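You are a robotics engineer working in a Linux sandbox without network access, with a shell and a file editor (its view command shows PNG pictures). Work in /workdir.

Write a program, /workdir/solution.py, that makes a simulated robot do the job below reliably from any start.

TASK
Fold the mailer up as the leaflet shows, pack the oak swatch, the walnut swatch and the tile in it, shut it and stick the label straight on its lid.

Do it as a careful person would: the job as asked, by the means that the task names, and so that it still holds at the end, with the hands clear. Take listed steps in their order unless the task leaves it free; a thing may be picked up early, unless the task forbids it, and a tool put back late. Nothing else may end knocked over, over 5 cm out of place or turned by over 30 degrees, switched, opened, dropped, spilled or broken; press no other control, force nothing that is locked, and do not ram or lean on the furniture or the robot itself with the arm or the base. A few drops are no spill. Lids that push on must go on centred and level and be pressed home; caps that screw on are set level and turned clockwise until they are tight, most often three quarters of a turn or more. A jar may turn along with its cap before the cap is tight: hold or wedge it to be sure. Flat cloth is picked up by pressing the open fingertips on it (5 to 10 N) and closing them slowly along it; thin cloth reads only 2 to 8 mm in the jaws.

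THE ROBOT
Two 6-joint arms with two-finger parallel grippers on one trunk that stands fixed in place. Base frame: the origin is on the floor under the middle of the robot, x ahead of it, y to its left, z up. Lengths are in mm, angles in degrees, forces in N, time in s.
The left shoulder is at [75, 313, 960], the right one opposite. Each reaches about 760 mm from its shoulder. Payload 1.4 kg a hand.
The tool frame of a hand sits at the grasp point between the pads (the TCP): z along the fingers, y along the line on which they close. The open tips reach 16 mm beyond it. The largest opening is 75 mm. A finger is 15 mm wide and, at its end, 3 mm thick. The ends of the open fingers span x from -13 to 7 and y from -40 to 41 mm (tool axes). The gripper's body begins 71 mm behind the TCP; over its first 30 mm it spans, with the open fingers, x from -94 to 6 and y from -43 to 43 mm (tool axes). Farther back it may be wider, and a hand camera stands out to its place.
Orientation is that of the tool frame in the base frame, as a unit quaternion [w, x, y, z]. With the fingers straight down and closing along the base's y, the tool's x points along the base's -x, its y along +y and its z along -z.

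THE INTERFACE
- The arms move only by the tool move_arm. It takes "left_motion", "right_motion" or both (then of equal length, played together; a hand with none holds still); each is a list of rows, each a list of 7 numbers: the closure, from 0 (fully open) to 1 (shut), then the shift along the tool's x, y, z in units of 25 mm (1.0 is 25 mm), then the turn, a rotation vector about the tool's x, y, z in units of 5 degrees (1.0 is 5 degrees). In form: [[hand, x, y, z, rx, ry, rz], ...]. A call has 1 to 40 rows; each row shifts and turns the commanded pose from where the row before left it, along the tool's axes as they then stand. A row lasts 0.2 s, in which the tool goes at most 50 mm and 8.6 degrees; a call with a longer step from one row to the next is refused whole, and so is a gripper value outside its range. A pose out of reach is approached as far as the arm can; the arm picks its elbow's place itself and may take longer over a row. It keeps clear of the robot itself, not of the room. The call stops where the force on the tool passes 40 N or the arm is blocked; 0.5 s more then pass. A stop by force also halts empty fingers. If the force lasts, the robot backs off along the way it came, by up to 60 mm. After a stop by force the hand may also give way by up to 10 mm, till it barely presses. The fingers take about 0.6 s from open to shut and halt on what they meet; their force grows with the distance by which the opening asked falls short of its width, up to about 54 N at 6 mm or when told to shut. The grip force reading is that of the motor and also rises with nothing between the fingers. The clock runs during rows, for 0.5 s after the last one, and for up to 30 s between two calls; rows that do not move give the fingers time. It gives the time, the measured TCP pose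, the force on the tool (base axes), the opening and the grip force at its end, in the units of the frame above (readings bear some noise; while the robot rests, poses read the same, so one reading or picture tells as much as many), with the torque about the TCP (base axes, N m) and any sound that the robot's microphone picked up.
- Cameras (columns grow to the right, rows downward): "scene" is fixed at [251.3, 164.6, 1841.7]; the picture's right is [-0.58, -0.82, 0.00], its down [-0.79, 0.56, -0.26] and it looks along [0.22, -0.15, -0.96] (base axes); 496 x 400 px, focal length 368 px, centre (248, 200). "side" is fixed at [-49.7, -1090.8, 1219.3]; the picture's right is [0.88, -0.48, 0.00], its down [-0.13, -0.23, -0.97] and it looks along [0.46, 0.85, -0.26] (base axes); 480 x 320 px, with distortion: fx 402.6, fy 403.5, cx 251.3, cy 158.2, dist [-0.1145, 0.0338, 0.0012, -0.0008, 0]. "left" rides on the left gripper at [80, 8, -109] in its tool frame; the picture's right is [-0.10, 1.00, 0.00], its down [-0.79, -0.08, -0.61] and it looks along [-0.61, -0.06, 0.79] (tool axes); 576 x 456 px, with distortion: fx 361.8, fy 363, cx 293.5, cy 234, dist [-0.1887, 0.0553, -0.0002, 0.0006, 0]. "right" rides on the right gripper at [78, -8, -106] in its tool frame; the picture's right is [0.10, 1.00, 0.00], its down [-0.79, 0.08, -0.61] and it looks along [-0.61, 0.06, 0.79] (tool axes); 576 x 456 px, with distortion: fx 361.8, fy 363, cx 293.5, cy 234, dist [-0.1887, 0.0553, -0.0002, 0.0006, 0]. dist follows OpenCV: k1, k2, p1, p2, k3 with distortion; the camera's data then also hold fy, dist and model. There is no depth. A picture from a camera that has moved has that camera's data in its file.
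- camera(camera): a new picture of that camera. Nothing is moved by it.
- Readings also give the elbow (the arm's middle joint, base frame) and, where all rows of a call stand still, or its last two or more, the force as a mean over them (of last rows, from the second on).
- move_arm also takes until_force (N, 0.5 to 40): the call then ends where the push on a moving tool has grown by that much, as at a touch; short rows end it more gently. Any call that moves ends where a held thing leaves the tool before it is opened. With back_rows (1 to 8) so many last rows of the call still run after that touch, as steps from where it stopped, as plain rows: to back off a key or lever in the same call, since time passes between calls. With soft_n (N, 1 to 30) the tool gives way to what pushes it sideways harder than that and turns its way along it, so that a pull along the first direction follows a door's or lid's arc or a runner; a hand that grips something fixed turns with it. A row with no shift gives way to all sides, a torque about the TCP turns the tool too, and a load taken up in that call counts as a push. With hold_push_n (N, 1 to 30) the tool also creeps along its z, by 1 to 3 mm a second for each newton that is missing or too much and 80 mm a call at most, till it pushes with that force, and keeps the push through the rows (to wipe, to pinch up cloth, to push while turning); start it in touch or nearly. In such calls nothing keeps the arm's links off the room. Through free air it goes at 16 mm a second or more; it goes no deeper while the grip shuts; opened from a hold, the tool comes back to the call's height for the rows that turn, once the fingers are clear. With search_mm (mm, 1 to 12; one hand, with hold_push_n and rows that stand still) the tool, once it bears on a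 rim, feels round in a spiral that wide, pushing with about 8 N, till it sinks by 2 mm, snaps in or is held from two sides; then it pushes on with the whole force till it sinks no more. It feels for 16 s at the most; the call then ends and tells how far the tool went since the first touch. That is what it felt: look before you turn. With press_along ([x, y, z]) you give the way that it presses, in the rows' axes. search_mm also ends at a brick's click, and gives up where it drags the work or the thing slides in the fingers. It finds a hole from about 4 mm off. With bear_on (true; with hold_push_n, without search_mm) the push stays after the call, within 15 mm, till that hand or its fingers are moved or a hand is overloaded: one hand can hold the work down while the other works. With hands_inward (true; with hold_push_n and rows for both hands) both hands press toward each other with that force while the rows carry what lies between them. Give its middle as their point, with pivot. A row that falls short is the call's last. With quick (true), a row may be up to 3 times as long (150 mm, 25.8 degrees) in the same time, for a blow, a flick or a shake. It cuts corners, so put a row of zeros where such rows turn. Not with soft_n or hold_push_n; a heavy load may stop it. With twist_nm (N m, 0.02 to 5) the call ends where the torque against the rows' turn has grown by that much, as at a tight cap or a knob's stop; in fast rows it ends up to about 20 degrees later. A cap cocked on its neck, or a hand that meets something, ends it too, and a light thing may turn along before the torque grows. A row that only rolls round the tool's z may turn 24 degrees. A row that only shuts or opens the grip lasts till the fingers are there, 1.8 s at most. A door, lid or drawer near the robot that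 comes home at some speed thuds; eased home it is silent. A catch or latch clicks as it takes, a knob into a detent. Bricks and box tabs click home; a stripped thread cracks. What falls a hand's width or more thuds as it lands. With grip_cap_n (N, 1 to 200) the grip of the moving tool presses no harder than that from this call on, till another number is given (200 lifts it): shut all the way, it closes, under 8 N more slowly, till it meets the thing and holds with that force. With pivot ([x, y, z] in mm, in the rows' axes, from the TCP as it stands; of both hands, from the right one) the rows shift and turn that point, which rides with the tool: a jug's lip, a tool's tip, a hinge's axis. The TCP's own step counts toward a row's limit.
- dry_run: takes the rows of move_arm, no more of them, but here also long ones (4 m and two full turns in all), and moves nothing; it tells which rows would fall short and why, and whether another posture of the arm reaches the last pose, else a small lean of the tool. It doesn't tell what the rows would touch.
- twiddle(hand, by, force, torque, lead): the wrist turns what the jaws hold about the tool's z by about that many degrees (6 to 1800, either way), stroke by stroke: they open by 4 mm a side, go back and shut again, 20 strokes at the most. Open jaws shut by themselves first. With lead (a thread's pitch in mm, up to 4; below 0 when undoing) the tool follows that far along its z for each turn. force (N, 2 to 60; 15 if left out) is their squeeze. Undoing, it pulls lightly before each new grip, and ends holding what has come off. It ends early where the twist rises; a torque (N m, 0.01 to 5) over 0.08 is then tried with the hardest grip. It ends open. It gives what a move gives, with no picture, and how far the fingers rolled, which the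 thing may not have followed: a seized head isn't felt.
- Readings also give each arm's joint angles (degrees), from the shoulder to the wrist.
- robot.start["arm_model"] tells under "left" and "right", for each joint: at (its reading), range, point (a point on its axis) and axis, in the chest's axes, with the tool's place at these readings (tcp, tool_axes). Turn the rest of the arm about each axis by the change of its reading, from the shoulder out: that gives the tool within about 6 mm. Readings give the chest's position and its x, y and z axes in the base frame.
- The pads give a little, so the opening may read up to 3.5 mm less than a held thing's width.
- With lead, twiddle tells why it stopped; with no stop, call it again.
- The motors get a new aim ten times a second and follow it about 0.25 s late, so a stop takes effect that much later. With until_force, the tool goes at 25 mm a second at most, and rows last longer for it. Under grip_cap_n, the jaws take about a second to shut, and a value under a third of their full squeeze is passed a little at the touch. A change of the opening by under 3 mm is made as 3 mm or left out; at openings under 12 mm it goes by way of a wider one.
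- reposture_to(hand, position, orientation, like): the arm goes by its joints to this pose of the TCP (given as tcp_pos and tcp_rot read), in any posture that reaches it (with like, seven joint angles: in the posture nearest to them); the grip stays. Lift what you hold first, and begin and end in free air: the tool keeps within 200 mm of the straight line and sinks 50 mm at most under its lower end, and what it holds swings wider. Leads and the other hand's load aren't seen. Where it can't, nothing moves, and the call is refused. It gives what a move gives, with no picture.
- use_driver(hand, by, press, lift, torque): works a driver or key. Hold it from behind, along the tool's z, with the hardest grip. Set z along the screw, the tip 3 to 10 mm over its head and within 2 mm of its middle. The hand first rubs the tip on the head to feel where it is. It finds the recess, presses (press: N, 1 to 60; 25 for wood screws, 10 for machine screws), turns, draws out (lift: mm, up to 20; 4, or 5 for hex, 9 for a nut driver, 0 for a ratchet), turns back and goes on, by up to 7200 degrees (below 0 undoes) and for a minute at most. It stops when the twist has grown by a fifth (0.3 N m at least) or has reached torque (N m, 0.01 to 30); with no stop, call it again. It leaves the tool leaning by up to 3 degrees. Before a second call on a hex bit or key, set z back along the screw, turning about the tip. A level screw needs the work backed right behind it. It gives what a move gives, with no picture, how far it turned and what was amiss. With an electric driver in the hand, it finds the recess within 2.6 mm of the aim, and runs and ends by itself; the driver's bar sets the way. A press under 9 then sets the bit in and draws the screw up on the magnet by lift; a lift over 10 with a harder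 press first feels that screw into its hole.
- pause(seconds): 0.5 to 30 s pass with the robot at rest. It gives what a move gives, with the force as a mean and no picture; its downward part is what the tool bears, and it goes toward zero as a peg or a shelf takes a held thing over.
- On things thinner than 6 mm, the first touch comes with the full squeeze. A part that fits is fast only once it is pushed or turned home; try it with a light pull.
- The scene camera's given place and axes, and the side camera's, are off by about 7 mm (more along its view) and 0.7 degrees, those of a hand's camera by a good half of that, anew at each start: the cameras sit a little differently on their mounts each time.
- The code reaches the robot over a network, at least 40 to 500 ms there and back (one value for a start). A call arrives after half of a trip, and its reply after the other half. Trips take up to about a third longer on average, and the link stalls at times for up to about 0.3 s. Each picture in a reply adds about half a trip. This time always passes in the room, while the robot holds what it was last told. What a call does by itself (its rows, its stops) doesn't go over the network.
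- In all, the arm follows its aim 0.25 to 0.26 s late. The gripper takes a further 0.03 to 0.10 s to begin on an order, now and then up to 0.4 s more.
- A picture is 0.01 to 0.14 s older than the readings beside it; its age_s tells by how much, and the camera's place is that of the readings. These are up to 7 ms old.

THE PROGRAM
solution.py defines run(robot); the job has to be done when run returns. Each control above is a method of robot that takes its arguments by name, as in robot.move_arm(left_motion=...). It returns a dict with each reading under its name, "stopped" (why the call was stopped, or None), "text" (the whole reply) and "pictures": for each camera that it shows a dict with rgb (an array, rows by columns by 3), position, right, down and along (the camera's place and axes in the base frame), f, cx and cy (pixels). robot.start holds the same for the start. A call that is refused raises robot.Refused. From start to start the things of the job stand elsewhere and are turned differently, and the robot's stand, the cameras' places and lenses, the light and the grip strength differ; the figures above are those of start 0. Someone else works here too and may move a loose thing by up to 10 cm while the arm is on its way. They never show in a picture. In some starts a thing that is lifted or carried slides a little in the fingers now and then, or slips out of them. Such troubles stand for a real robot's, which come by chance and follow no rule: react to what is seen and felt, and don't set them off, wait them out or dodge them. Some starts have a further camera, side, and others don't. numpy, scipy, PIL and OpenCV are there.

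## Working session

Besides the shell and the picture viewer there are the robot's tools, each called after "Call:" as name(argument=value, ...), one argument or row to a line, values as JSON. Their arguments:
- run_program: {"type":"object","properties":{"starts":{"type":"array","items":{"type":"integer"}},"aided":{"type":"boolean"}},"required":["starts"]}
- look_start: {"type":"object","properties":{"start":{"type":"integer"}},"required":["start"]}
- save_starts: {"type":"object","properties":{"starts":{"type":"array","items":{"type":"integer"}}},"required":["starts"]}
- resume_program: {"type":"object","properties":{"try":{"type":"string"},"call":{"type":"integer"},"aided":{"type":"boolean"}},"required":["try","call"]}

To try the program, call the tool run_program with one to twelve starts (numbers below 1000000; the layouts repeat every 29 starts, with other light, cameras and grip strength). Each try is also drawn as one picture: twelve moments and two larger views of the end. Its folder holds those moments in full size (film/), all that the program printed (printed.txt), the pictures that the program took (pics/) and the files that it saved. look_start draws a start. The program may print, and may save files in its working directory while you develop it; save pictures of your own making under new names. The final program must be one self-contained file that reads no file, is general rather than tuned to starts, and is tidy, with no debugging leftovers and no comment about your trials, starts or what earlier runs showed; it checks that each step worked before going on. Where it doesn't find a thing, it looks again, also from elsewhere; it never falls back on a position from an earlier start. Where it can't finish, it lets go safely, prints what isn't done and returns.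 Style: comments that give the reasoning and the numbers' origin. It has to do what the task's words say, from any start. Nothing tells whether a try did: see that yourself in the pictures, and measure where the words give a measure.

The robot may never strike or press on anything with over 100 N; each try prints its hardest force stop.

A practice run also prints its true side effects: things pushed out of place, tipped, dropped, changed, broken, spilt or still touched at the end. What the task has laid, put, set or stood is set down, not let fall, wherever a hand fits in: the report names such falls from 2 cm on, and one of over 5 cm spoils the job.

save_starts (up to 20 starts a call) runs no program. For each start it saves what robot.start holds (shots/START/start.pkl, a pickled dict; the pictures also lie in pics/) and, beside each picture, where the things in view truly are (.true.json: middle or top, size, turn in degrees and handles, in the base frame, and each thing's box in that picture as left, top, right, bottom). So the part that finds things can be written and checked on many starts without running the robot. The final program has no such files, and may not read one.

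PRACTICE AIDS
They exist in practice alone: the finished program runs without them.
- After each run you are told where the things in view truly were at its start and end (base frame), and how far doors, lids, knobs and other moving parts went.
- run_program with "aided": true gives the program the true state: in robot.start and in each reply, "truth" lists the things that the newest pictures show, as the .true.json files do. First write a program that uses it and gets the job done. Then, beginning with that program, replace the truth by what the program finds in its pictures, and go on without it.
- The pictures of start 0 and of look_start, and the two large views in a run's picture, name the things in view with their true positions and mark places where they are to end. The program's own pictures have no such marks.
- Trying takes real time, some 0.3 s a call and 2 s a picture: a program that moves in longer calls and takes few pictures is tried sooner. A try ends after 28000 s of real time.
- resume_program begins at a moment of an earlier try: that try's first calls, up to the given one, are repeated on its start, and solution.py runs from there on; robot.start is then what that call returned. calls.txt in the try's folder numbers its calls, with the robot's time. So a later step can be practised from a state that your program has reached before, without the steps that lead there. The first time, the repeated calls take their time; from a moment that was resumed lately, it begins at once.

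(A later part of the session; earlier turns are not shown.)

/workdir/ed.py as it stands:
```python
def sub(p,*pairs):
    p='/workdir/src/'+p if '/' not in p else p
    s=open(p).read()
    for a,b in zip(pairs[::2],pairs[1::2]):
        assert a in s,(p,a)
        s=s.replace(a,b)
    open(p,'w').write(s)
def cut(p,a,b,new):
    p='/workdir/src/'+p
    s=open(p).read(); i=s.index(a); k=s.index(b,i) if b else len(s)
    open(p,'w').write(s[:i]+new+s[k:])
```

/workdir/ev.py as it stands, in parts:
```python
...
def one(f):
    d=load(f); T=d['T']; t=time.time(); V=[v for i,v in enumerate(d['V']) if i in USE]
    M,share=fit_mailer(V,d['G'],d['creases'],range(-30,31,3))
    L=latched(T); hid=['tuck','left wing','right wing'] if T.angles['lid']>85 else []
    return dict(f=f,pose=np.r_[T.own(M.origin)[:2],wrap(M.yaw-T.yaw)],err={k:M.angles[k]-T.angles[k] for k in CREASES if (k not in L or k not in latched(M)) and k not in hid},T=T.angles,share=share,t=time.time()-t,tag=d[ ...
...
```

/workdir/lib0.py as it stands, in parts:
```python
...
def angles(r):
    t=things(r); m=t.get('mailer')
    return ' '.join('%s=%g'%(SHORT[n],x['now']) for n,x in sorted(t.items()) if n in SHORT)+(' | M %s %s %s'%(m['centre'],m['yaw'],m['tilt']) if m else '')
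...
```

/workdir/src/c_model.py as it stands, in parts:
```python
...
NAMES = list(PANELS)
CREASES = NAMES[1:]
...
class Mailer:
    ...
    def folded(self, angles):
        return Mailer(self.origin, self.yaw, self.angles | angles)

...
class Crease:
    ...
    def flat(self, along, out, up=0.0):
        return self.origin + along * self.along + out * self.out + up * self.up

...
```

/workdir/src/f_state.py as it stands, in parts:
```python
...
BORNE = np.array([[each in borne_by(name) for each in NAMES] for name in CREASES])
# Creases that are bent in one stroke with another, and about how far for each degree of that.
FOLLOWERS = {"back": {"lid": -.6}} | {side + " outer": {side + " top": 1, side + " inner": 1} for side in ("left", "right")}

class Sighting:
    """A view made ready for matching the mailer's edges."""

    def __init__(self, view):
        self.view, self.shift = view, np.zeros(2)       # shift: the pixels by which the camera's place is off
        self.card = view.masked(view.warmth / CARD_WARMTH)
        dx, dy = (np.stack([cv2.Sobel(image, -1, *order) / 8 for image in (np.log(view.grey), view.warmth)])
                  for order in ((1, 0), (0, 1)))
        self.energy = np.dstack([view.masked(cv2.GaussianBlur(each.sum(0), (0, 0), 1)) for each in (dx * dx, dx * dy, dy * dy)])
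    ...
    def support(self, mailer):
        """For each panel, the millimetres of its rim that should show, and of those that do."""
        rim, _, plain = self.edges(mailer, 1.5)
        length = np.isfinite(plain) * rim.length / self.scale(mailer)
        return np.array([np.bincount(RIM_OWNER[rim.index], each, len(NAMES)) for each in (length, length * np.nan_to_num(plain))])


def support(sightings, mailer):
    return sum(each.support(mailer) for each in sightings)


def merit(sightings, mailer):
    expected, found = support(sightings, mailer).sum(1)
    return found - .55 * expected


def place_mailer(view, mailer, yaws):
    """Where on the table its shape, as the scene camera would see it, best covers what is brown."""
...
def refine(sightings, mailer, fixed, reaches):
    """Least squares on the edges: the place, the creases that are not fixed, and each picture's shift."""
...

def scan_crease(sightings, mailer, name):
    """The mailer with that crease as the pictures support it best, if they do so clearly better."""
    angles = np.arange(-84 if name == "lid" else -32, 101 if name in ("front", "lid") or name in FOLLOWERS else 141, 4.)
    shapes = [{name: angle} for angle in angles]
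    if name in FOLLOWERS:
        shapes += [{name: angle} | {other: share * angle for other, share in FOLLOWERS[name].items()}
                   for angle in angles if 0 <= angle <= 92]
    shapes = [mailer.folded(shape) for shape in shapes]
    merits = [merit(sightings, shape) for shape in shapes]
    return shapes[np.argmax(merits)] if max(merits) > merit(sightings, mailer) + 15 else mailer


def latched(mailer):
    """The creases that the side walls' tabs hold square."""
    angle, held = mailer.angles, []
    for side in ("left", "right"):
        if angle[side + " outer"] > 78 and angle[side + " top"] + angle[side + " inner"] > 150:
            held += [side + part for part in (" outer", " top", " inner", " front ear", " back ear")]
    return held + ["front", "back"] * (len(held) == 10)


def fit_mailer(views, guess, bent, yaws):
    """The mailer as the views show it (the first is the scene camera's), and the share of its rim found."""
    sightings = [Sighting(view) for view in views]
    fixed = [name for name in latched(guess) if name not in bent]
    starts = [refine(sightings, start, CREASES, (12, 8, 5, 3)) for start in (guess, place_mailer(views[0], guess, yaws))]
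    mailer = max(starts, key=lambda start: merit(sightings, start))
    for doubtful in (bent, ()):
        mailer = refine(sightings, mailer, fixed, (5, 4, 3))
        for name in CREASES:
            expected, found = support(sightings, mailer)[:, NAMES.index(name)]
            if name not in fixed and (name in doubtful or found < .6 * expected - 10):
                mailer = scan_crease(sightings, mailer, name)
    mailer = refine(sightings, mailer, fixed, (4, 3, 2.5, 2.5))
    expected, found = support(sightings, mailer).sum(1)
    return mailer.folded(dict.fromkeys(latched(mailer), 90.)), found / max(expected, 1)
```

```bash
cd /workdir && cat src/g_a_hands.py src/g_look.py src/m_job.py src/n_job.py j.py
```

```text
# ---------------------------------------------------------------- what the hands do

PRESS = 18          # N on the card: enough for friction to hold it, and well short of the 40 N stop
FRICTION = .55      # of card on the table
KEPT = .595         # the share of a bend that a crease keeps ...
CREEP = 7           # ... once it has been held for so many seconds
STARTED = 11        # degrees at which a fingertip gets under a flap


def crease_moment(name, angle):
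    """N mm that hold a crease at that angle: all of the first 12 degrees is spring, and 40 % of the rest."""
    length = np.ptp(np.array(PANELS[name][3]) @ np.abs(PANELS[name][2][::-1]))
    return np.sign(angle) * length * .02 * min(abs(angle), 7 + .4 * abs(angle))


def reaching(arm, p, least=0):
    """The tilt that a hand facing away from its shoulder needs to get down at p."""
    return float(np.clip((arm.outward(p)[1] - 420) / 4.4, least, 38))


class Hands:
    """The strokes that the job is made of."""

    def __init__(self, robot):
        self.robot = robot
        self.body = Body(robot)
        self.left, self.right = self.body.arms
        self.room = Room(self.body)
        self.packed, self.gathered, self.labelled = set(), False, False

    @property
    def mailer(self):
        return self.room.mailer

    def expect(self, angles):
        self.room.mailer = self.mailer.folded(angles)

    def move(self, arm, *poses, **options):
        if not self.body.move(arm, *poses, **options):
            raise Trouble("the %s hand was stopped: %s" % (arm.name, self.body.reply["stopped"]))

    def dwell(self):
        self.body.pause(CREEP)

    def travel(self, arm, pose):
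        self.room.travel(arm, pose)

    def go_home(self, *arms):
        for arm in arms:
            if norm(arm.at().p - arm.home().p) > 30:
                self.travel(arm, arm.home())

    def approach(self, arm, pose, way=Z * 35, within=1.2):
        """Travel to a place that far off the pose, then go straight in and settle."""
        self.travel(arm, pose.but(way))
        self.move(arm, pose, step=15, rest=1)
        self.body.settle(arm, within=within)

    def press(self, poses, force=PRESS):
        """Set fingertips down and press. The push is aimed for only once they are down."""
        for arm, pose in poses.items():
            self.travel(arm, pose.but(Z * 35))
        self.body.move_both({arm: [pose.but(Z * 6)] for arm, pose in poses.items()}, step=15, rest=1)
        self.body.settle(*poses, within=2.5, rounds=2)
        self.body.move_both({arm: [pose.but(push=-Z * 3), pose.but(push=-Z * force)]
                             for arm, pose in poses.items()}, step=4, rest=1)

    def lift_off(self, *arms, height=40):
        """Ease the push, then rise from where the fingertips are."""
        here = {arm: Pose(arm.at().p, arm.goal.R, arm.goal.opening) for arm in arms}
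        for arm in arms:
            arm.trim = np.zeros(6)
        self.body.move_both({arm: [pose, pose.but(Z * 12), pose.but(Z * height)] for arm, pose in here.items()},
                            step=15)

    def start_flap(self, name):
        """Raise a flat flap's edge far enough to get a fingertip under it.

        One fingertip stands on the card behind the crease and the other pad squeezes the flap's edge.
        Rocking about the first bends the crease by 34 degrees, of which 13 stay."""
        arm, crease = self.left, Crease(self.mailer, name)
        pivot = crease.flat(-22, flap_depth(name) + 4.5 - FULL_OPENING, CARD / 2)
        # The less the hand tilts, the more of the pad's end is down beside the card's edge.
        tilt = next((tilt for tilt in (2, 6, 10, 15)
                     if self.room.margin(arm, [crease.pose(pivot + Z * 40, 88, tilt, 75, 1)]) > 12), 20)

        def span(angle, width, opening, force, share=1.0):
            pose = crease.pose(pivot, angle, tilt, width, 1, -Z * force)
            return pose.but(opening=opening, push=pose.push, moment=share * pose.moment)

        self.approach(arm, span(88, 75, 75, 0).but(Z * 6))
        self.move(arm, span(88, 75, 75, 3, .5), span(88, 75, 75, 20, .7), step=4, rest=1)
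        free = span(128, 68, 75, 0)
        self.body.move(arm, span(88, 73, 50, 20, .7), span(88, 71, 50, 21, .7), span(88, 70, 50, 22, .7),
                       span(105, 69, 50, 22), span(128, 68, 50, 22), span(128.5, 68, 50, 20), span(128, 68, 75, 18),
                       free, grip_cap_n=14)
        self.move(arm, free.but(Z * 30), grip_cap_n=200)
        self.expect({name: 14})

# ---------------------------------------------------------------- looking


class Looker(Hands):
    """Finds the things, and finds out how far the robot's readings are off."""

    def __init__(self, robot):
        super().__init__(robot)
        self.scene_error, self.calibrated, self.label = np.zeros(6), False, None

    def picture(self, camera):
        return self.robot.camera(camera=camera)["pictures"][camera]

    def scene(self):
        view = View(self.picture("scene")).nudged(self.scene_error)
        view.hide(np.vstack([whole_arm(arm) for arm in self.body.arms]), 8 if self.calibrated else 18)
        take_table_colour(view, TABLE_TOP)
        return view

    def hand_view(self, arm):
        view = HandView(self.picture(arm.name), arm)
        view.hide(whole_arm(self.body.other(arm)), 8)
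        take_table_colour(view, TABLE_TOP)
        return view

    def stand_aside(self, x=190, y=550):
        """Both hands high up beside the table, where they hide least of it."""
        tracks = {}
        for arm in self.body.arms:
            arm.goal, arm.trim = Pose((x, arm.side * y, 990), tool(0), FULL_OPENING), np.zeros(6)
            tracks[arm] = [(q, FULL_OPENING) for q in self.body.between(arm, arm.joints(*arm.aim), arm.solve(arm.goal))]
        self.body.play(tracks, rest=1)

    def survey(self, view):
        """Table, flat blank, leaflet, feeder and samples from a scene picture. True if all were there."""
        room = self.room
        z = room.top if room.table else TABLE_TOP
        table, blank = find_table(view, z), find_blank(view, z)
        if not table or not blank:
            return False
        room.table, room.mailer = table, fit_flat(view, blank)
        far_strip = Box(table.centre + (220, 0, 180), (260, TABLE[1], 320))
        room.things = {"leaflet": find_leaflet(view, table, room.mailer) or far_strip}
        return all([self.spot_label(view)] + [self.spot_sample(view, name) for name in SAMPLES])

    def ground(self, view, height, near=None):
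        """The whole table at that height over it, or finer what lies near a place."""
        table, z = self.room.table, self.room.top + height
        if near is None:
            return Ground(view, vec(*table.centre[:2], z), table.half[:2] + 20, 3.5)
        return Ground(view, vec(*near[:2], z), (170, 170), 2)

    def spot_label(self, view, near=None):
        """Put the feeder down in the room; returns its label, or None if the view doesn't show that."""
        label, score = find_label(self.ground(view, FEEDER[2] - 1, near))
        if score < .62:
            return None
        label = fit_top(view, ramp(view.grey / view.table_grey, 1.0, 1.4), label, (5, 3, 2)) or label
        self.label = label
        self.room.things["feeder"] = Box(label.centre + label.axes @ (0, FEEDER_BEHIND, 1 - FEEDER[2] / 2), FEEDER,
                                         label.axes)
        return label

    def spot_sample(self, view, name, near=None):
        """Put the sample down in the room if the view shows it lying on the table."""
        room, ground = self.room, self.ground(view, SAMPLE[2], near)
        fixed = {key: box for key, box in room.things.items() if key not in SAMPLES}
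        box, score = find_sample(ground, name, ground.bare(room.table, self.mailer, fixed))
        if score < .5:
            return None
        likeness = sample_likeness(view.warmth - view.table_warmth, view.grey / view.table_grey, name)
        room.things[name] = fit_top(view, view.masked(likeness), box, (5, 3)) or box
        return room.things[name]

    def viewpoints(self, arm, count):
        """Poses over the blank, as unlike as can be, from which the camera has much of its rim in clear view."""
        lens, pool = self.hand_view(arm), []
        rim, outward = (each[OUTER_RIM] @ self.mailer.axes.T for each in (RIM_PLACE, RIM_NORMAL))
        for x, y, height, heading, tilt, lean in np.random.default_rng(0).uniform(
                (300, -90, 70, -25, -15, -30), (560, 260, 190, 115, 50, 35), (900, 6)):
            pose = Pose((x, arm.side * y, self.room.top + height), tool(-arm.side * heading, tilt, arm.side * lean),
                        FULL_OPENING)
            q = arm.solve(pose, spare=8)
            if q is None:
                continue
            # The fingers stand in the lower 60 % of the picture.
            off = np.abs(lens.foreseen(q).pixels(self.mailer.origin + rim) - lens.centre * (1, .45))
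            seen = outward[(off < lens.centre * (.92, .38)).all(1), :2]
            if np.linalg.eigvalsh(seen.T @ seen)[0] > 22 and self.room.margin(arm, [pose]) > 30:
                pool.append((q / (20, 15, 20, 25, 25, 45), pose))
        chosen = pool[:1]
        while 0 < len(chosen) < min(count, len(pool)):
            chosen.append(max(pool, key=lambda each: min(norm(each[0] - other[0]) for other in chosen)))
        return [pose for _, pose in sorted(chosen, key=lambda each: each[0][5])]

    def sight(self, arm):
        """Pictures of the blank from one hand: the sightings, and where its own fingers show."""
        sightings, fingers = [], []
        for pose in self.viewpoints(arm, 11):
            try:
                self.room.travel(arm, pose, 20, 39)
            except Trouble:
                continue
            view = self.hand_view(arm)
            fit = sight_blank(view, self.mailer, vec(30, 30, 30, 10, 10, 10))
            if fit:
                sightings.append((view, view.nudged(fit[0]), fit[1]))
            fingers.append(finger_pixels(view.light, view.own_fingers(arm.error)))
        self.go_home(arm)
        fingers = [each for each in fingers if each is not None]
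        if len(sightings) < 5 or not fingers:
            raise Trouble("the %s hand's camera doesn't make out the blank" % arm.name)
        return sightings, (sightings[0][0], np.median(fingers, 0))

    def calibrate(self):
        """The blank is the yardstick: each hand looks at it in many postures, then the scene camera does."""
        before = self.mailer
        seen = {arm: self.sight(arm) for arm in self.body.arms}
        view = self.scene()
        after = fit_flat(view, before)
        if strokes_between(before, after) > .03:
            raise Trouble("the blank was moved while the hands looked at it")
        mailer, self.misses = calibrate([each for sightings, _ in seen.values() for each in sightings],
                                        {arm: fingers for arm, (_, fingers) in seen.items()}, before)
        fit = sight_blank(view, mailer, 3 * view.doubt)
        if not fit:
            raise Trouble("the scene camera doesn't make out the blank")
        self.scene_error, self.calibrated = fit[0], True
        self.room.table.centre[2] += mailer.origin[2] - self.room.top
        for arm in self.body.arms:
            self.body.anchor(arm)

    def aimed(self, place, target, heading=None):
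        """The hand at that place, with the target in the clear part of its camera's picture."""
        heading, tilt = bearing(target - place) if heading is None else heading, 0
        for _ in range(4):
            way = (target - place - tool(heading, tilt) @ (80, 0, -125)) @ turn(Z * heading)
            tilt = bearing((-way[2], way[0])) - 17
        return Pose(place, tool(heading, tilt, bearing((-way[2], way[1]))), FULL_OPENING)

    def go_looking(self):
        """Both hands to where they see the mailer from either side and leave it in the scene camera's view."""
        for arm in self.body.arms:
            self.room.travel(arm, self.aimed(vec(330, 260 * arm.side, 980), self.mailer.point(0, 15, 30)))

# ---------------------------------------------------------------- what is still to do

# name; the stage, which has its own place on the table; the method and its arguments; the creases that it bends
Step = namedtuple("Step", "name stage method arguments creases", defaults=((), ()))


class Leaflet(Labeller):
    def lacking(self):
        """The leaflet's steps that the mailer still lacks, in their order."""
        angle = self.mailer.angles
        if max(angle["left outer"], angle["right outer"]) < 45:
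            if angle["front"] < STARTED:
                yield Step("lift the front wall's edge", "walls", "start_flap", ["front"], ["front"])
            if angle["front"] < 80:
                yield Step("fold up the front wall", "walls", "fold_front", (), ["front"])
            if angle["back"] < 25 and angle["tuck"] < STARTED:
                yield Step("lift the tuck flap's edge", "walls", "start_flap", ["tuck"], ["tuck"])
            if angle["back"] < 70:
                yield Step("fold up the back wall", "walls", "fold_back", (), ["back", "lid", "tuck"])
        for side in ("right", "left"):
            ears = [ear for ear in (side + " front ear", side + " back ear") if angle[ear] < 74]
            if ears and angle[side + " outer"] < 45:
                yield Step("fold in the %s ears" % side, "ears", "fold_ears", (side, ears), ears)
        for side in ("left", "right"):
            outer, top, inner = parts = [side + part for part in (" outer", " top", " inner")]
            if angle[outer] < 75 or angle[top] + angle[inner] < 150:
                yield Step("roll up the %s side wall" % side, side, "roll_side", [side], parts)
        for name in SAMPLES:
            if name not in self.packed:
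                yield Step("pack the " + name, "lid", "pack", [name])
        if not self.gathered and angle["lid"] < 20:
            yield Step("push the samples together", "lid", "gather")
        if angle["lid"] < 80:
            if angle["lid"] < -14:
                yield Step("raise the lid", "lid", "raise_lid", (), ["lid"])
            for side in ("left", "right"):
                if angle[side + " wing"] < 83:
                    yield Step("fold in the %s wing" % side, "lid", "fold_wing", [side], ["lid", side + " wing"])
            if angle["tuck"] < 62:
                yield Step("fold in the tuck flap", "lid", "fold_tuck", (), ["lid", "tuck"])
            yield Step("shut the lid", "lid", "shut_lid", (), ["lid", "tuck"])
        if not self.labelled:
            yield Step("stick on the label", "lid", "stick_label")

    def perform(self, step):
        getattr(self, step.method)(*step.arguments)


class StillBody(Body):
    """Stands in for the arms: moves nothing, and notes the least margin of all the poses that it is given."""

    def __init__(self, body, room):
        self.left, self.right = self.arms = [copy(arm) for arm in body.arms]
        self.room, self.least, self.heard = room, np.inf, ""
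        self.things = {}

    def move(self, arm, *poses, **options):
        for pose in poses[::-2]:
            self.note(arm, pose)
        arm.q, arm.goal, arm.opening = arm.solve(poses[-1], spare=0), poses[-1], poses[-1].opening
        return True

    def note(self, arm, pose):
        margin = self.room.margin(arm, [pose], boxes=self.things)
        self.least = min(margin, self.least)
        if margin < -30:
            raise Trouble("out of reach")

    def move_both(self, goals, **options):
        return all([self.move(arm, *poses) for arm, poses in goals.items()])

    def settle(self, *arms, **options):
        return 0

    def pause(self, seconds):
        pass


class Rehearsal(Leaflet):
    """Goes through a stage in thought, with the mailer at some place."""

    def __init__(self, job, place):
        self.room = copy(job.room)
        self.room.mailer = Mailer(place.origin, place.yaw, job.mailer.angles)
        self.room.things = {name: box for name, box in job.room.things.items() if name not in SAMPLES}
        self.room.body = self.body = StillBody(job.body, self.room)
        self.left, self.right = self.body.arms
        self.packed, self.gathered, self.labelled, self.label = set(SAMPLES), job.gathered, False, job.label

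    def travel(self, arm, pose):
        self.body.move(arm, pose)

    def margin(self, stage):
        """The least clearance or leeway in it. Feeder and leaflet count as 10 mm larger all round."""
        self.body.things = {name: Box(box.centre, 2 * box.half + 20, box.axes) for name, box in self.room.things.items()}
        rim = rim_points(self.mailer, slice(None), np.zeros(len(RIM_OWNER)))[0]
        self.body.least = min([box.distance(rim).min() for box in self.body.things.values()]
                              + [self.mailer.origin[0] - self.room.edge - 30])
        try:
            for step in [step for step in self.lacking() if step.stage == stage]:
                for arm in self.body.arms:
                    arm.q, arm.goal = arm.solve(arm.home()), arm.home()
                if step.method == "stick_label":
                    self.body.things = {}
                self.perform(step)
        except Trouble:
            return -np.inf
        return self.body.least

# ---------------------------------------------------------------- the job


class Job(Leaflet):
    """Looks, does the first thing that is lacking, and looks again."""

    def __init__(self, robot):
        super().__init__(robot)
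        self.places, self.tries = {}, Counter()

    def usual_place(self, stage):
        """Front and back wall are folded with the blank sideways; from then on the front wall faces the robot."""
        x = self.room.edge + 55
        if stage == "walls":
            return Mailer((np.clip(x, 390, 415), 30, self.room.top), 0)
        return Mailer((np.clip(x, 388, 400), 15, self.room.top), -89)

    def margin_at(self, place, stage):
        return Rehearsal(self, place).margin(stage)

    def place_for(self, stage):
        """The place nearest to the usual one at which the stage can be done with room to spare."""
        if stage not in self.places:
            usual, best = self.usual_place(stage), (-np.inf, None)
            shifts = product((0, -12, 12), range(-20, 121, 20), (0, -8, 8, -16, 16))
            for shift in sorted(shifts, key=lambda shift: norm(shift / vec(12, 25, 7))):
                place = usual.shifted(*shift)
                best = max(best, (self.margin_at(place, stage), place), key=lambda each: each[0])
                if best[0] > 6:
                    break
            self.places[stage] = best[1] or usual
        return self.mailer.nearest(self.places[stage])

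    def astray(self, stage, place):
        """Moving it gets it within about 10 mm and 4 degrees of a place."""
        off = max(norm(self.mailer.origin - place.origin) / 10, abs(self.mailer.yaw - place.yaw) / 4)
        if off < .6 + self.tries[stage] / 8:
            return False
        return off > 5 or self.margin_at(self.mailer, stage) < min(4, self.margin_at(place, stage) - 3)

    def needed_ground(self, stage, place):
        """Points of the table that the mailer, or a hand at its left end, will come down on."""
        facing = self.usual_place("ears") if stage == "walls" else place
        ground = [[self.usual_place("lid").point(u, v, 8) for u in (-140, -90) for v in (-50, 0, 50, 110)],
                  [facing.point(u, v, 8) for u in (-140, -90) for v in (-50, 0, 50)]]
        if stage == "walls":
            ground += [footprint(stations(self.route(place))), [place.point(u, 325, 8) for u in (-50, 0, 50)]]
        if stage in ("walls", "ears", "left"):
            ground += [footprint([facing]), [facing.point(u, v, 8) for u in (-260, -300) for v in (-50, 0, 50)]]
        return np.vstack(ground)

    def next_step(self):
        step = next(self.lacking(), None)
        if step is None or self.mailer.angles["lid"] > 80:
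            return step
        place = self.place_for(step.stage)
        astray = self.astray(step.stage, place)
        place = place if astray else self.mailer
        busy = self.needed_ground(step.stage, place)
        for name in SAMPLES:
            if name not in self.packed and (self.room.things[name].distance(busy).min() < 15
                                            or not self.sample_grasp(name, tidy=True)):
                return Step("set the %s aside" % name, step.stage, "park", (name, busy))
        if not astray:
            return step
        if self.mailer.angles["front"] < 60:
            return Step("slide the blank into place", step.stage, "slide_once", [place])
        return Step("carry the mailer into place", step.stage, "carry", [place])

    def work(self):
        self.get_bearings()
        while step := self.next_step():
            self.tries[step.name] += 1
            self.tries[step.stage] += "into place" in step.name
            if self.tries[step.stage] > 18 or self.tries[step.name] > 5 and "into place" not in step.name:
                raise Trouble("several tries to %s came to nothing" % step.name)
            try:
                self.perform(step)
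            except Trouble as trouble:
                print("Trying to %s: %s." % (step.name, trouble))
                self.withdraw()
            self.look(step.creases)
NEAR=True
class J(Aided,Job):
    def picture(s,camera):
        s.last=Looker.picture(s,camera); return s.last
    def get_bearings(j):
        d=j.robot; room=j.room; L,R=j.body.arms
        j.stand_aside(); log('survey',j.survey(j.scene()))
        m=d.things['mailer']; j.calibrate(); log('misses',j.misses.max(),'scene',j.scene_error)
        j.stand_aside(); log('survey',j.survey(j.scene()))
        d.c=dict(true=(vec(*m['centre'][:2],740),m['yaw']),mine=(j.mailer.origin,m['yaw']+wrap(j.mailer.yaw-m['yaw'])))
        log('== frame',d.c['mine'][0]-d.c['true'][0],round(d.c['mine'][1]-d.c['true'][1],1),'edge %.0f'%room.edge)
        j.hook(); j.go_home(L,R); j.tag='start'; j.look([])
    def perform(s,step):
        s.tag=step.method; log('>> #%d'%s.robot.n,step.name,step.arguments[0].origin if step.method in('carry','slide_once') else ''); Job.perform(s,step)
    def take_sample(s,name,pose):
        d=s.robot; s.approach(s.left,pose.but(Z*28),Z*2,within=3); v=s.hand_view(s.left); x=d.things[name]; b=s.room.things[name]
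        true=Box(d.tomine(x['centre']),SAMPLE,turn(Z*(x['yaw']+d.c['mine'][1]-d.c['true'][1])))
        pickle.dump(dict(name=name,data=s.last,eye=v.eye,axes=v.axes,hidden=np.packbits(v.hidden),true=(true.centre,true.yaw),guess=(b.centre,b.yaw)),open('pre_%03d.pkl'%d.n,'wb'))
        if norm(true.centre-b.centre)>10: log('!! moved',name,true.centre-b.centre)
        Job.take_sample(s,name,pose)
    def withdraw(s):
        log('!! trouble',s.tag,sys.exc_info()[1])
        for a in s.body.arms: s.body.anchor(a); s.body.move(a,a.at().but(opening=75)); s.body.move(a,a.at().back(50))
    def look(s,creases):
        d=s.robot; M=s.mailer; L,R=s.body.arms; V=[]
        def take(cam):
            v=s.scene() if cam=='scene' else s.hand_view(getattr(s,cam))
            V.append(dict(cam=cam,data=s.last,eye=v.eye,axes=v.axes,hidden=np.packbits(v.hidden)))
        s.go_looking(); take('scene'); take('left'); take('right'); mid=M.point(0,15,30)
        if NEAR and s.tag not in('park','slide_once','start'):
          for a in (L,R):
            P=s.aimed(mid+(-45,95*a.side,215),mid,-25*a.side); back=a.goal
            try: s.room.travel(a,P); take(a.name); s.room.travel(a,back)
            except Trouble as e: log('!! no near view',e)
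        T=s.room.mailer=d.mailer()
        pickle.dump(dict(tag=s.tag,creases=list(creases),views=V,true=(T.origin,T.yaw,T.angles),guess=(M.origin,M.yaw,M.angles),fixed={k:(b.centre,2*b.half,b.axes) for k,b in (s.room.things|{'table':s.room.table}).items()},raw=d.things,c=d.c,things={k:(d.tomine(x['centre']),x.get('yaw',0)+d.c['mine'][1]-d.c['true'][1]) for k,x in d.things.items() if k in SAMPLES+('label',)}),open('look_%03d_%s.pkl'%(d.n,s.tag),'wb'))
        s.packed=set()
        for k in SAMPLES:
            x=d.things[k]; s.room.things[k]=Box(d.tomine(x['centre']),SAMPLE,turn(Z*(x['yaw']+d.c['mine'][1]-d.c['true'][1])))
            if np.all(np.abs(s.mailer.own(s.room.things[k].centre))<(93,56,60)): del s.room.things[k]; s.packed.add(k)
        if s.tag!='park': log('look',s.tag,d.state(),'off',M.own(T.origin)[:2],round(wrap(T.yaw-M.yaw),1)); s.save(s.tag+str(d.n))
def resumed(robot,paths):
    import glob
    j=J(Dev(robot)); p=paths[START] if isinstance(paths,dict) else paths
    if isinstance(p,tuple): p=[f[len('/workdir/runs/'):] for f in glob.glob('/workdir/runs/%s_start%d/state_*[a-z_]%d.pkl'%(p[0],START,p[1]))][0]
    j.setup(p); j.tag='resumed'; return j
```

```bash
cd /workdir && cat ed.py off.py mk.sh && ls runs | tail -22 | tr '\n' ' ' && for r in runs/06[4-9]*; do echo -n "$(ls $r/look_*.pkl 2>/dev/null | wc -l) "; done
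```

```text
def sub(p,*pairs):
    p='/workdir/src/'+p if '/' not in p else p
    s=open(p).read()
    for a,b in zip(pairs[::2],pairs[1::2]):
        assert a in s,(p,a)
        s=s.replace(a,b)
    open(p,'w').write(s)
def cut(p,a,b,new):
    p='/workdir/src/'+p
    s=open(p).read(); i=s.index(a); k=s.index(b,i) if b else len(s)
    open(p,'w').write(s[:i]+new+s[k:])
import glob,pickle,json,time,os,re,sys
exec(''.join(open(f).read() for f in sorted(glob.glob('/workdir/src/[a-w]_*.py'))))
np.set_printoptions(precision=1,suppress=True,linewidth=200)
class FakeRobot:
    def __init__(s,n=0): s.start=pickle.load(open('/workdir/shots/%d/start.pkl'%n,'rb'))
def world(F=(425,70,-90),angles=None,edge=353):
    j=Hands(FakeRobot()); r=j.room; r.table=Box((edge+350,-15,720),(700,1300,40)); r.things={'leaflet':Box((edge+600,0,900),(300,520,320))}
    r.mailer=Mailer((F[0],F[1],740),F[2],angles or {'front':88,'back':82,'lid':-42,'tuck':5})
    return j
def put(arm,pose):
    arm.q=arm.solve(pose,-5); arm.opening=pose.opening; arm.goal=pose; arm.aim=arm.chain(arm.q)[:2]
def why(room,arm,pose,boxes,beside=None):
    q=arm.solve(pose,0)
    if q is None: return 'X'
    B=arm_balls(arm,q,pose.opening)
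    d={k:b.gap(B) for k,b in boxes.items()}|{'other':ball_gap(B,room.other_balls(arm,beside)),'lee':4*arm.leeway(q),'elbow':q[2]-ELBOW_BENT,'beam':BEAM.gap(B[:-6])+15}
    k=min(d,key=d.get); return '%.0f%s'%(d[k],'' if d[k]>12 else ':'+k.replace('right ','').replace('left ',''))
#!/bin/bash
cd /workdir; cat src/[a-w]_*.py src/x_dev.py "$@" > solution.py; python3 -c "import ast;ast.parse(open('solution.py').read())"
059_start0 060_start0 061_start0 063_start1 063_start14 063_start19 063_start4 064_start0 064_start1 064_start19 064_start4 065_start0 065_start1 065_start19 065_start4 066_start0 067_start1 067_start19 067_start4 067_start7 068_start0 069_start7 15 16 24 16 19 27 17 20 2 19 29 34 29 1 1 
```

```bash
cd /workdir && python3 - <<'E'
from ed import *
cut('f_state.py','# Creases that are bent in one stroke','class Sighting','''SIDES = ("left", "right")
TUCKED = 64         # degrees of the lid from which on its three flaps are down inside the walls


''')
cut('f_state.py','def scan_crease','def latched','''def likely_shapes(name):
    """Angles to try for a crease: alone, and with the creases that are bent in one stroke with it."""
    low, high = (-84, TUCKED) if name == "lid" else (-32, 101 if name in ("front", "back") or "outer" in name else 141)
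    yield from ({name: angle} for angle in np.arange(low, high, 4.))
    for angle in np.arange(0, 93, 4.):
        if name == "back":
            yield {name: angle, "lid": -.6 * angle}
        elif "outer" in name:
            yield {name.replace("outer", part): angle for part in ("outer", "top", "inner")}
        elif name == "lid" and angle >= TUCKED:
            yield {name: angle, "tuck": 176 - angle, "left wing": 90, "right wing": 90}


def scan_crease(sightings, mailer, name):
    """The mailer with that crease as the pictures support it best, if they do so clearly better."""
    shapes = [mailer.folded(shape) for shape in likely_shapes(name)]
    merits = [merit(sightings, shape) for shape in shapes]
    return shapes[np.argmax(merits)] if max(merits) > merit(sightings, mailer) + 15 else mailer


''')
cut('f_state.py','def latched',None,'''def latched(mailer):
    """The creases that the side walls' tabs hold square."""
    angle, held = mailer.angles, []
    for side in SIDES:
        if angle[side + " outer"] > 78 and angle[side + " top"] + angle[side + " inner"] > 150:
            held += [side + part for part in (" outer", " top", " inner", " front ear", " back ear")]
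    return held + ["front", "back"] * (len(held) == 10)


def settled(mailer, bent):
    """The creases that need no measuring: latched, out of sight, or in a side wall that still lies flat."""
    names = latched(mailer)
    names += [side + part for side in SIDES for part in (" top", " inner") if abs(mailer.angles[side + " outer"]) < 15]
    return [name for name in names if name not in bent] + ["tuck", "left wing", "right wing"] * int(mailer.angles["lid"] >= TUCKED)


def fit_mailer(views, guess, bent, yaws):
    """The mailer as the views show it (the first is the scene camera's), and the share of its rim found."""
    sightings = [Sighting(view) for view in views]
    starts = [refine(sightings, start, CREASES, (12, 8, 5, 3)) for start in (guess, place_mailer(views[0], guess, yaws))]
    mailer = max(starts, key=lambda start: merit(sightings, start))
    for doubtful in (bent, ()):
        mailer = refine(sightings, mailer, settled(mailer, bent) + list(doubtful), (5, 4, 3))
        for name in CREASES:
            expected, found = support(sightings, mailer)[:, NAMES.index(name)]
            if name not in settled(mailer, bent) and (name in doubtful or found < .6 * expected - 10):
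                mailer = scan_crease(sightings, mailer, name)
    mailer = refine(sightings, mailer, settled(mailer, bent), (4, 3, 2.5, 2.5))
    expected, found = support(sightings, mailer).sum(1)
    return mailer.folded(dict.fromkeys(latched(mailer), 90.)), found / max(expected, 1)
''')
E
grep -n "TUCKED" src/*.py; sed -i "s/T.angles\['lid'\]>85/T.angles['lid']>64/" ev.py; sed -i '/^TUCKED/d' src/k_shut.py; export OMP_NUM_THREADS=1 OPENBLAS_NUM_THREADS=1; time python3 ev.py '067_*' 6
```

```text
src/f_state.py:12:TUCKED = 64         # degrees of the lid from which on its three flaps are down inside the walls
src/f_state.py:108:    low, high = (-84, TUCKED) if name == "lid" else (-32, 101 if name in ("front", "back") or "outer" in name else 141)
src/f_state.py:115:        elif name == "lid" and angle >= TUCKED:
src/f_state.py:139:    return [name for name in names if name not in bent] + ["tuck", "left wing", "right wing"] * int(mailer.angles["lid"] >= TUCKED)
src/k_shut.py:4:TUCKED = 64     # a lid stays farther down than this only with its flap inside the front wall
src/k_shut.py:118:        if lid < TUCKED:
067_1/374_fold_ears [-1.2  2.6 -0.5] 0.94
067_1/428_roll_side [-1.   2.9 -0.4] 0.91 Li-2+9
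067_1/552_roll_side [-0.9  2.  -0.9] 0.94 Lt30+7
067_1/649_roll_side [-0.5  1.3 -0.3] 0.94 Lt19+18 Li80-16
067_19/310_fold_back [ 0.7 -0.2 -0. ] 0.89 tuck10-10
067_19/376_fold_ears [-1.5  2.8 -0.5] 0.94
067_4/264_fold_back [ 0.4 -0.2  0. ] 0.90 Lw1-7
067_4/506_roll_side [ 0.1 -0.  -0.5] 0.84 Lo50+20 Lt1+145 Li1+73
067_4/589_roll_side [0.  0.2 0.3] 0.84 Lo50+17 Lt1+134 Li1+81
98 pose mean [-0.   0.4 -0.3] sd [0.9 1.  0.4] share [0.83, 0.86, 0.94] t 6.5
F -1.3~1.7 B +0.5~0.8 lid -0.5~3.6 tuck -0.8~2.2 RFe +0.6~1.6 RBe +1.0~1.8 Rw +0.1~1.1 LFe +0.4~1.2 LBe +0.2~1.7 Lo +0.2~15.9 Lt +4.6~15.0 Li -3.3~13.0 Lw -0.8~1.2
real	5m25.946s
user	9m41.092s
sys	0m2.756s
```

```bash
cd /workdir && python3 - <<'E'
from ed import *
sub('f_state.py','''            yield {name.replace("outer", part): angle for part in ("outer", "top", "inner")}
''','''            for top, inner in ((0, 0), (25, 80), (90, 90)):
                yield {name: angle, name.replace("outer", "top"): top, name.replace("outer", "inner"): inner}
''')
sub('f_state.py','TUCKED = 64         # degrees of the lid from which on its three flaps are down inside the walls','TUCKED = 64         # degrees: a lid stays farther down than this only with its flaps inside the walls')
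E
grep -n "TUCKED" src/k_shut.py; export OMP_NUM_THREADS=1 OPENBLAS_NUM_THREADS=1; time python3 ev.py '065_*,067_start4' 7 'start4/5|065'
```

```text
117:        if lid < TUCKED:
Still running in the background as job /tmp/bash_jobs.1000/9f4a5d73bcf1 (pid 11732).
```

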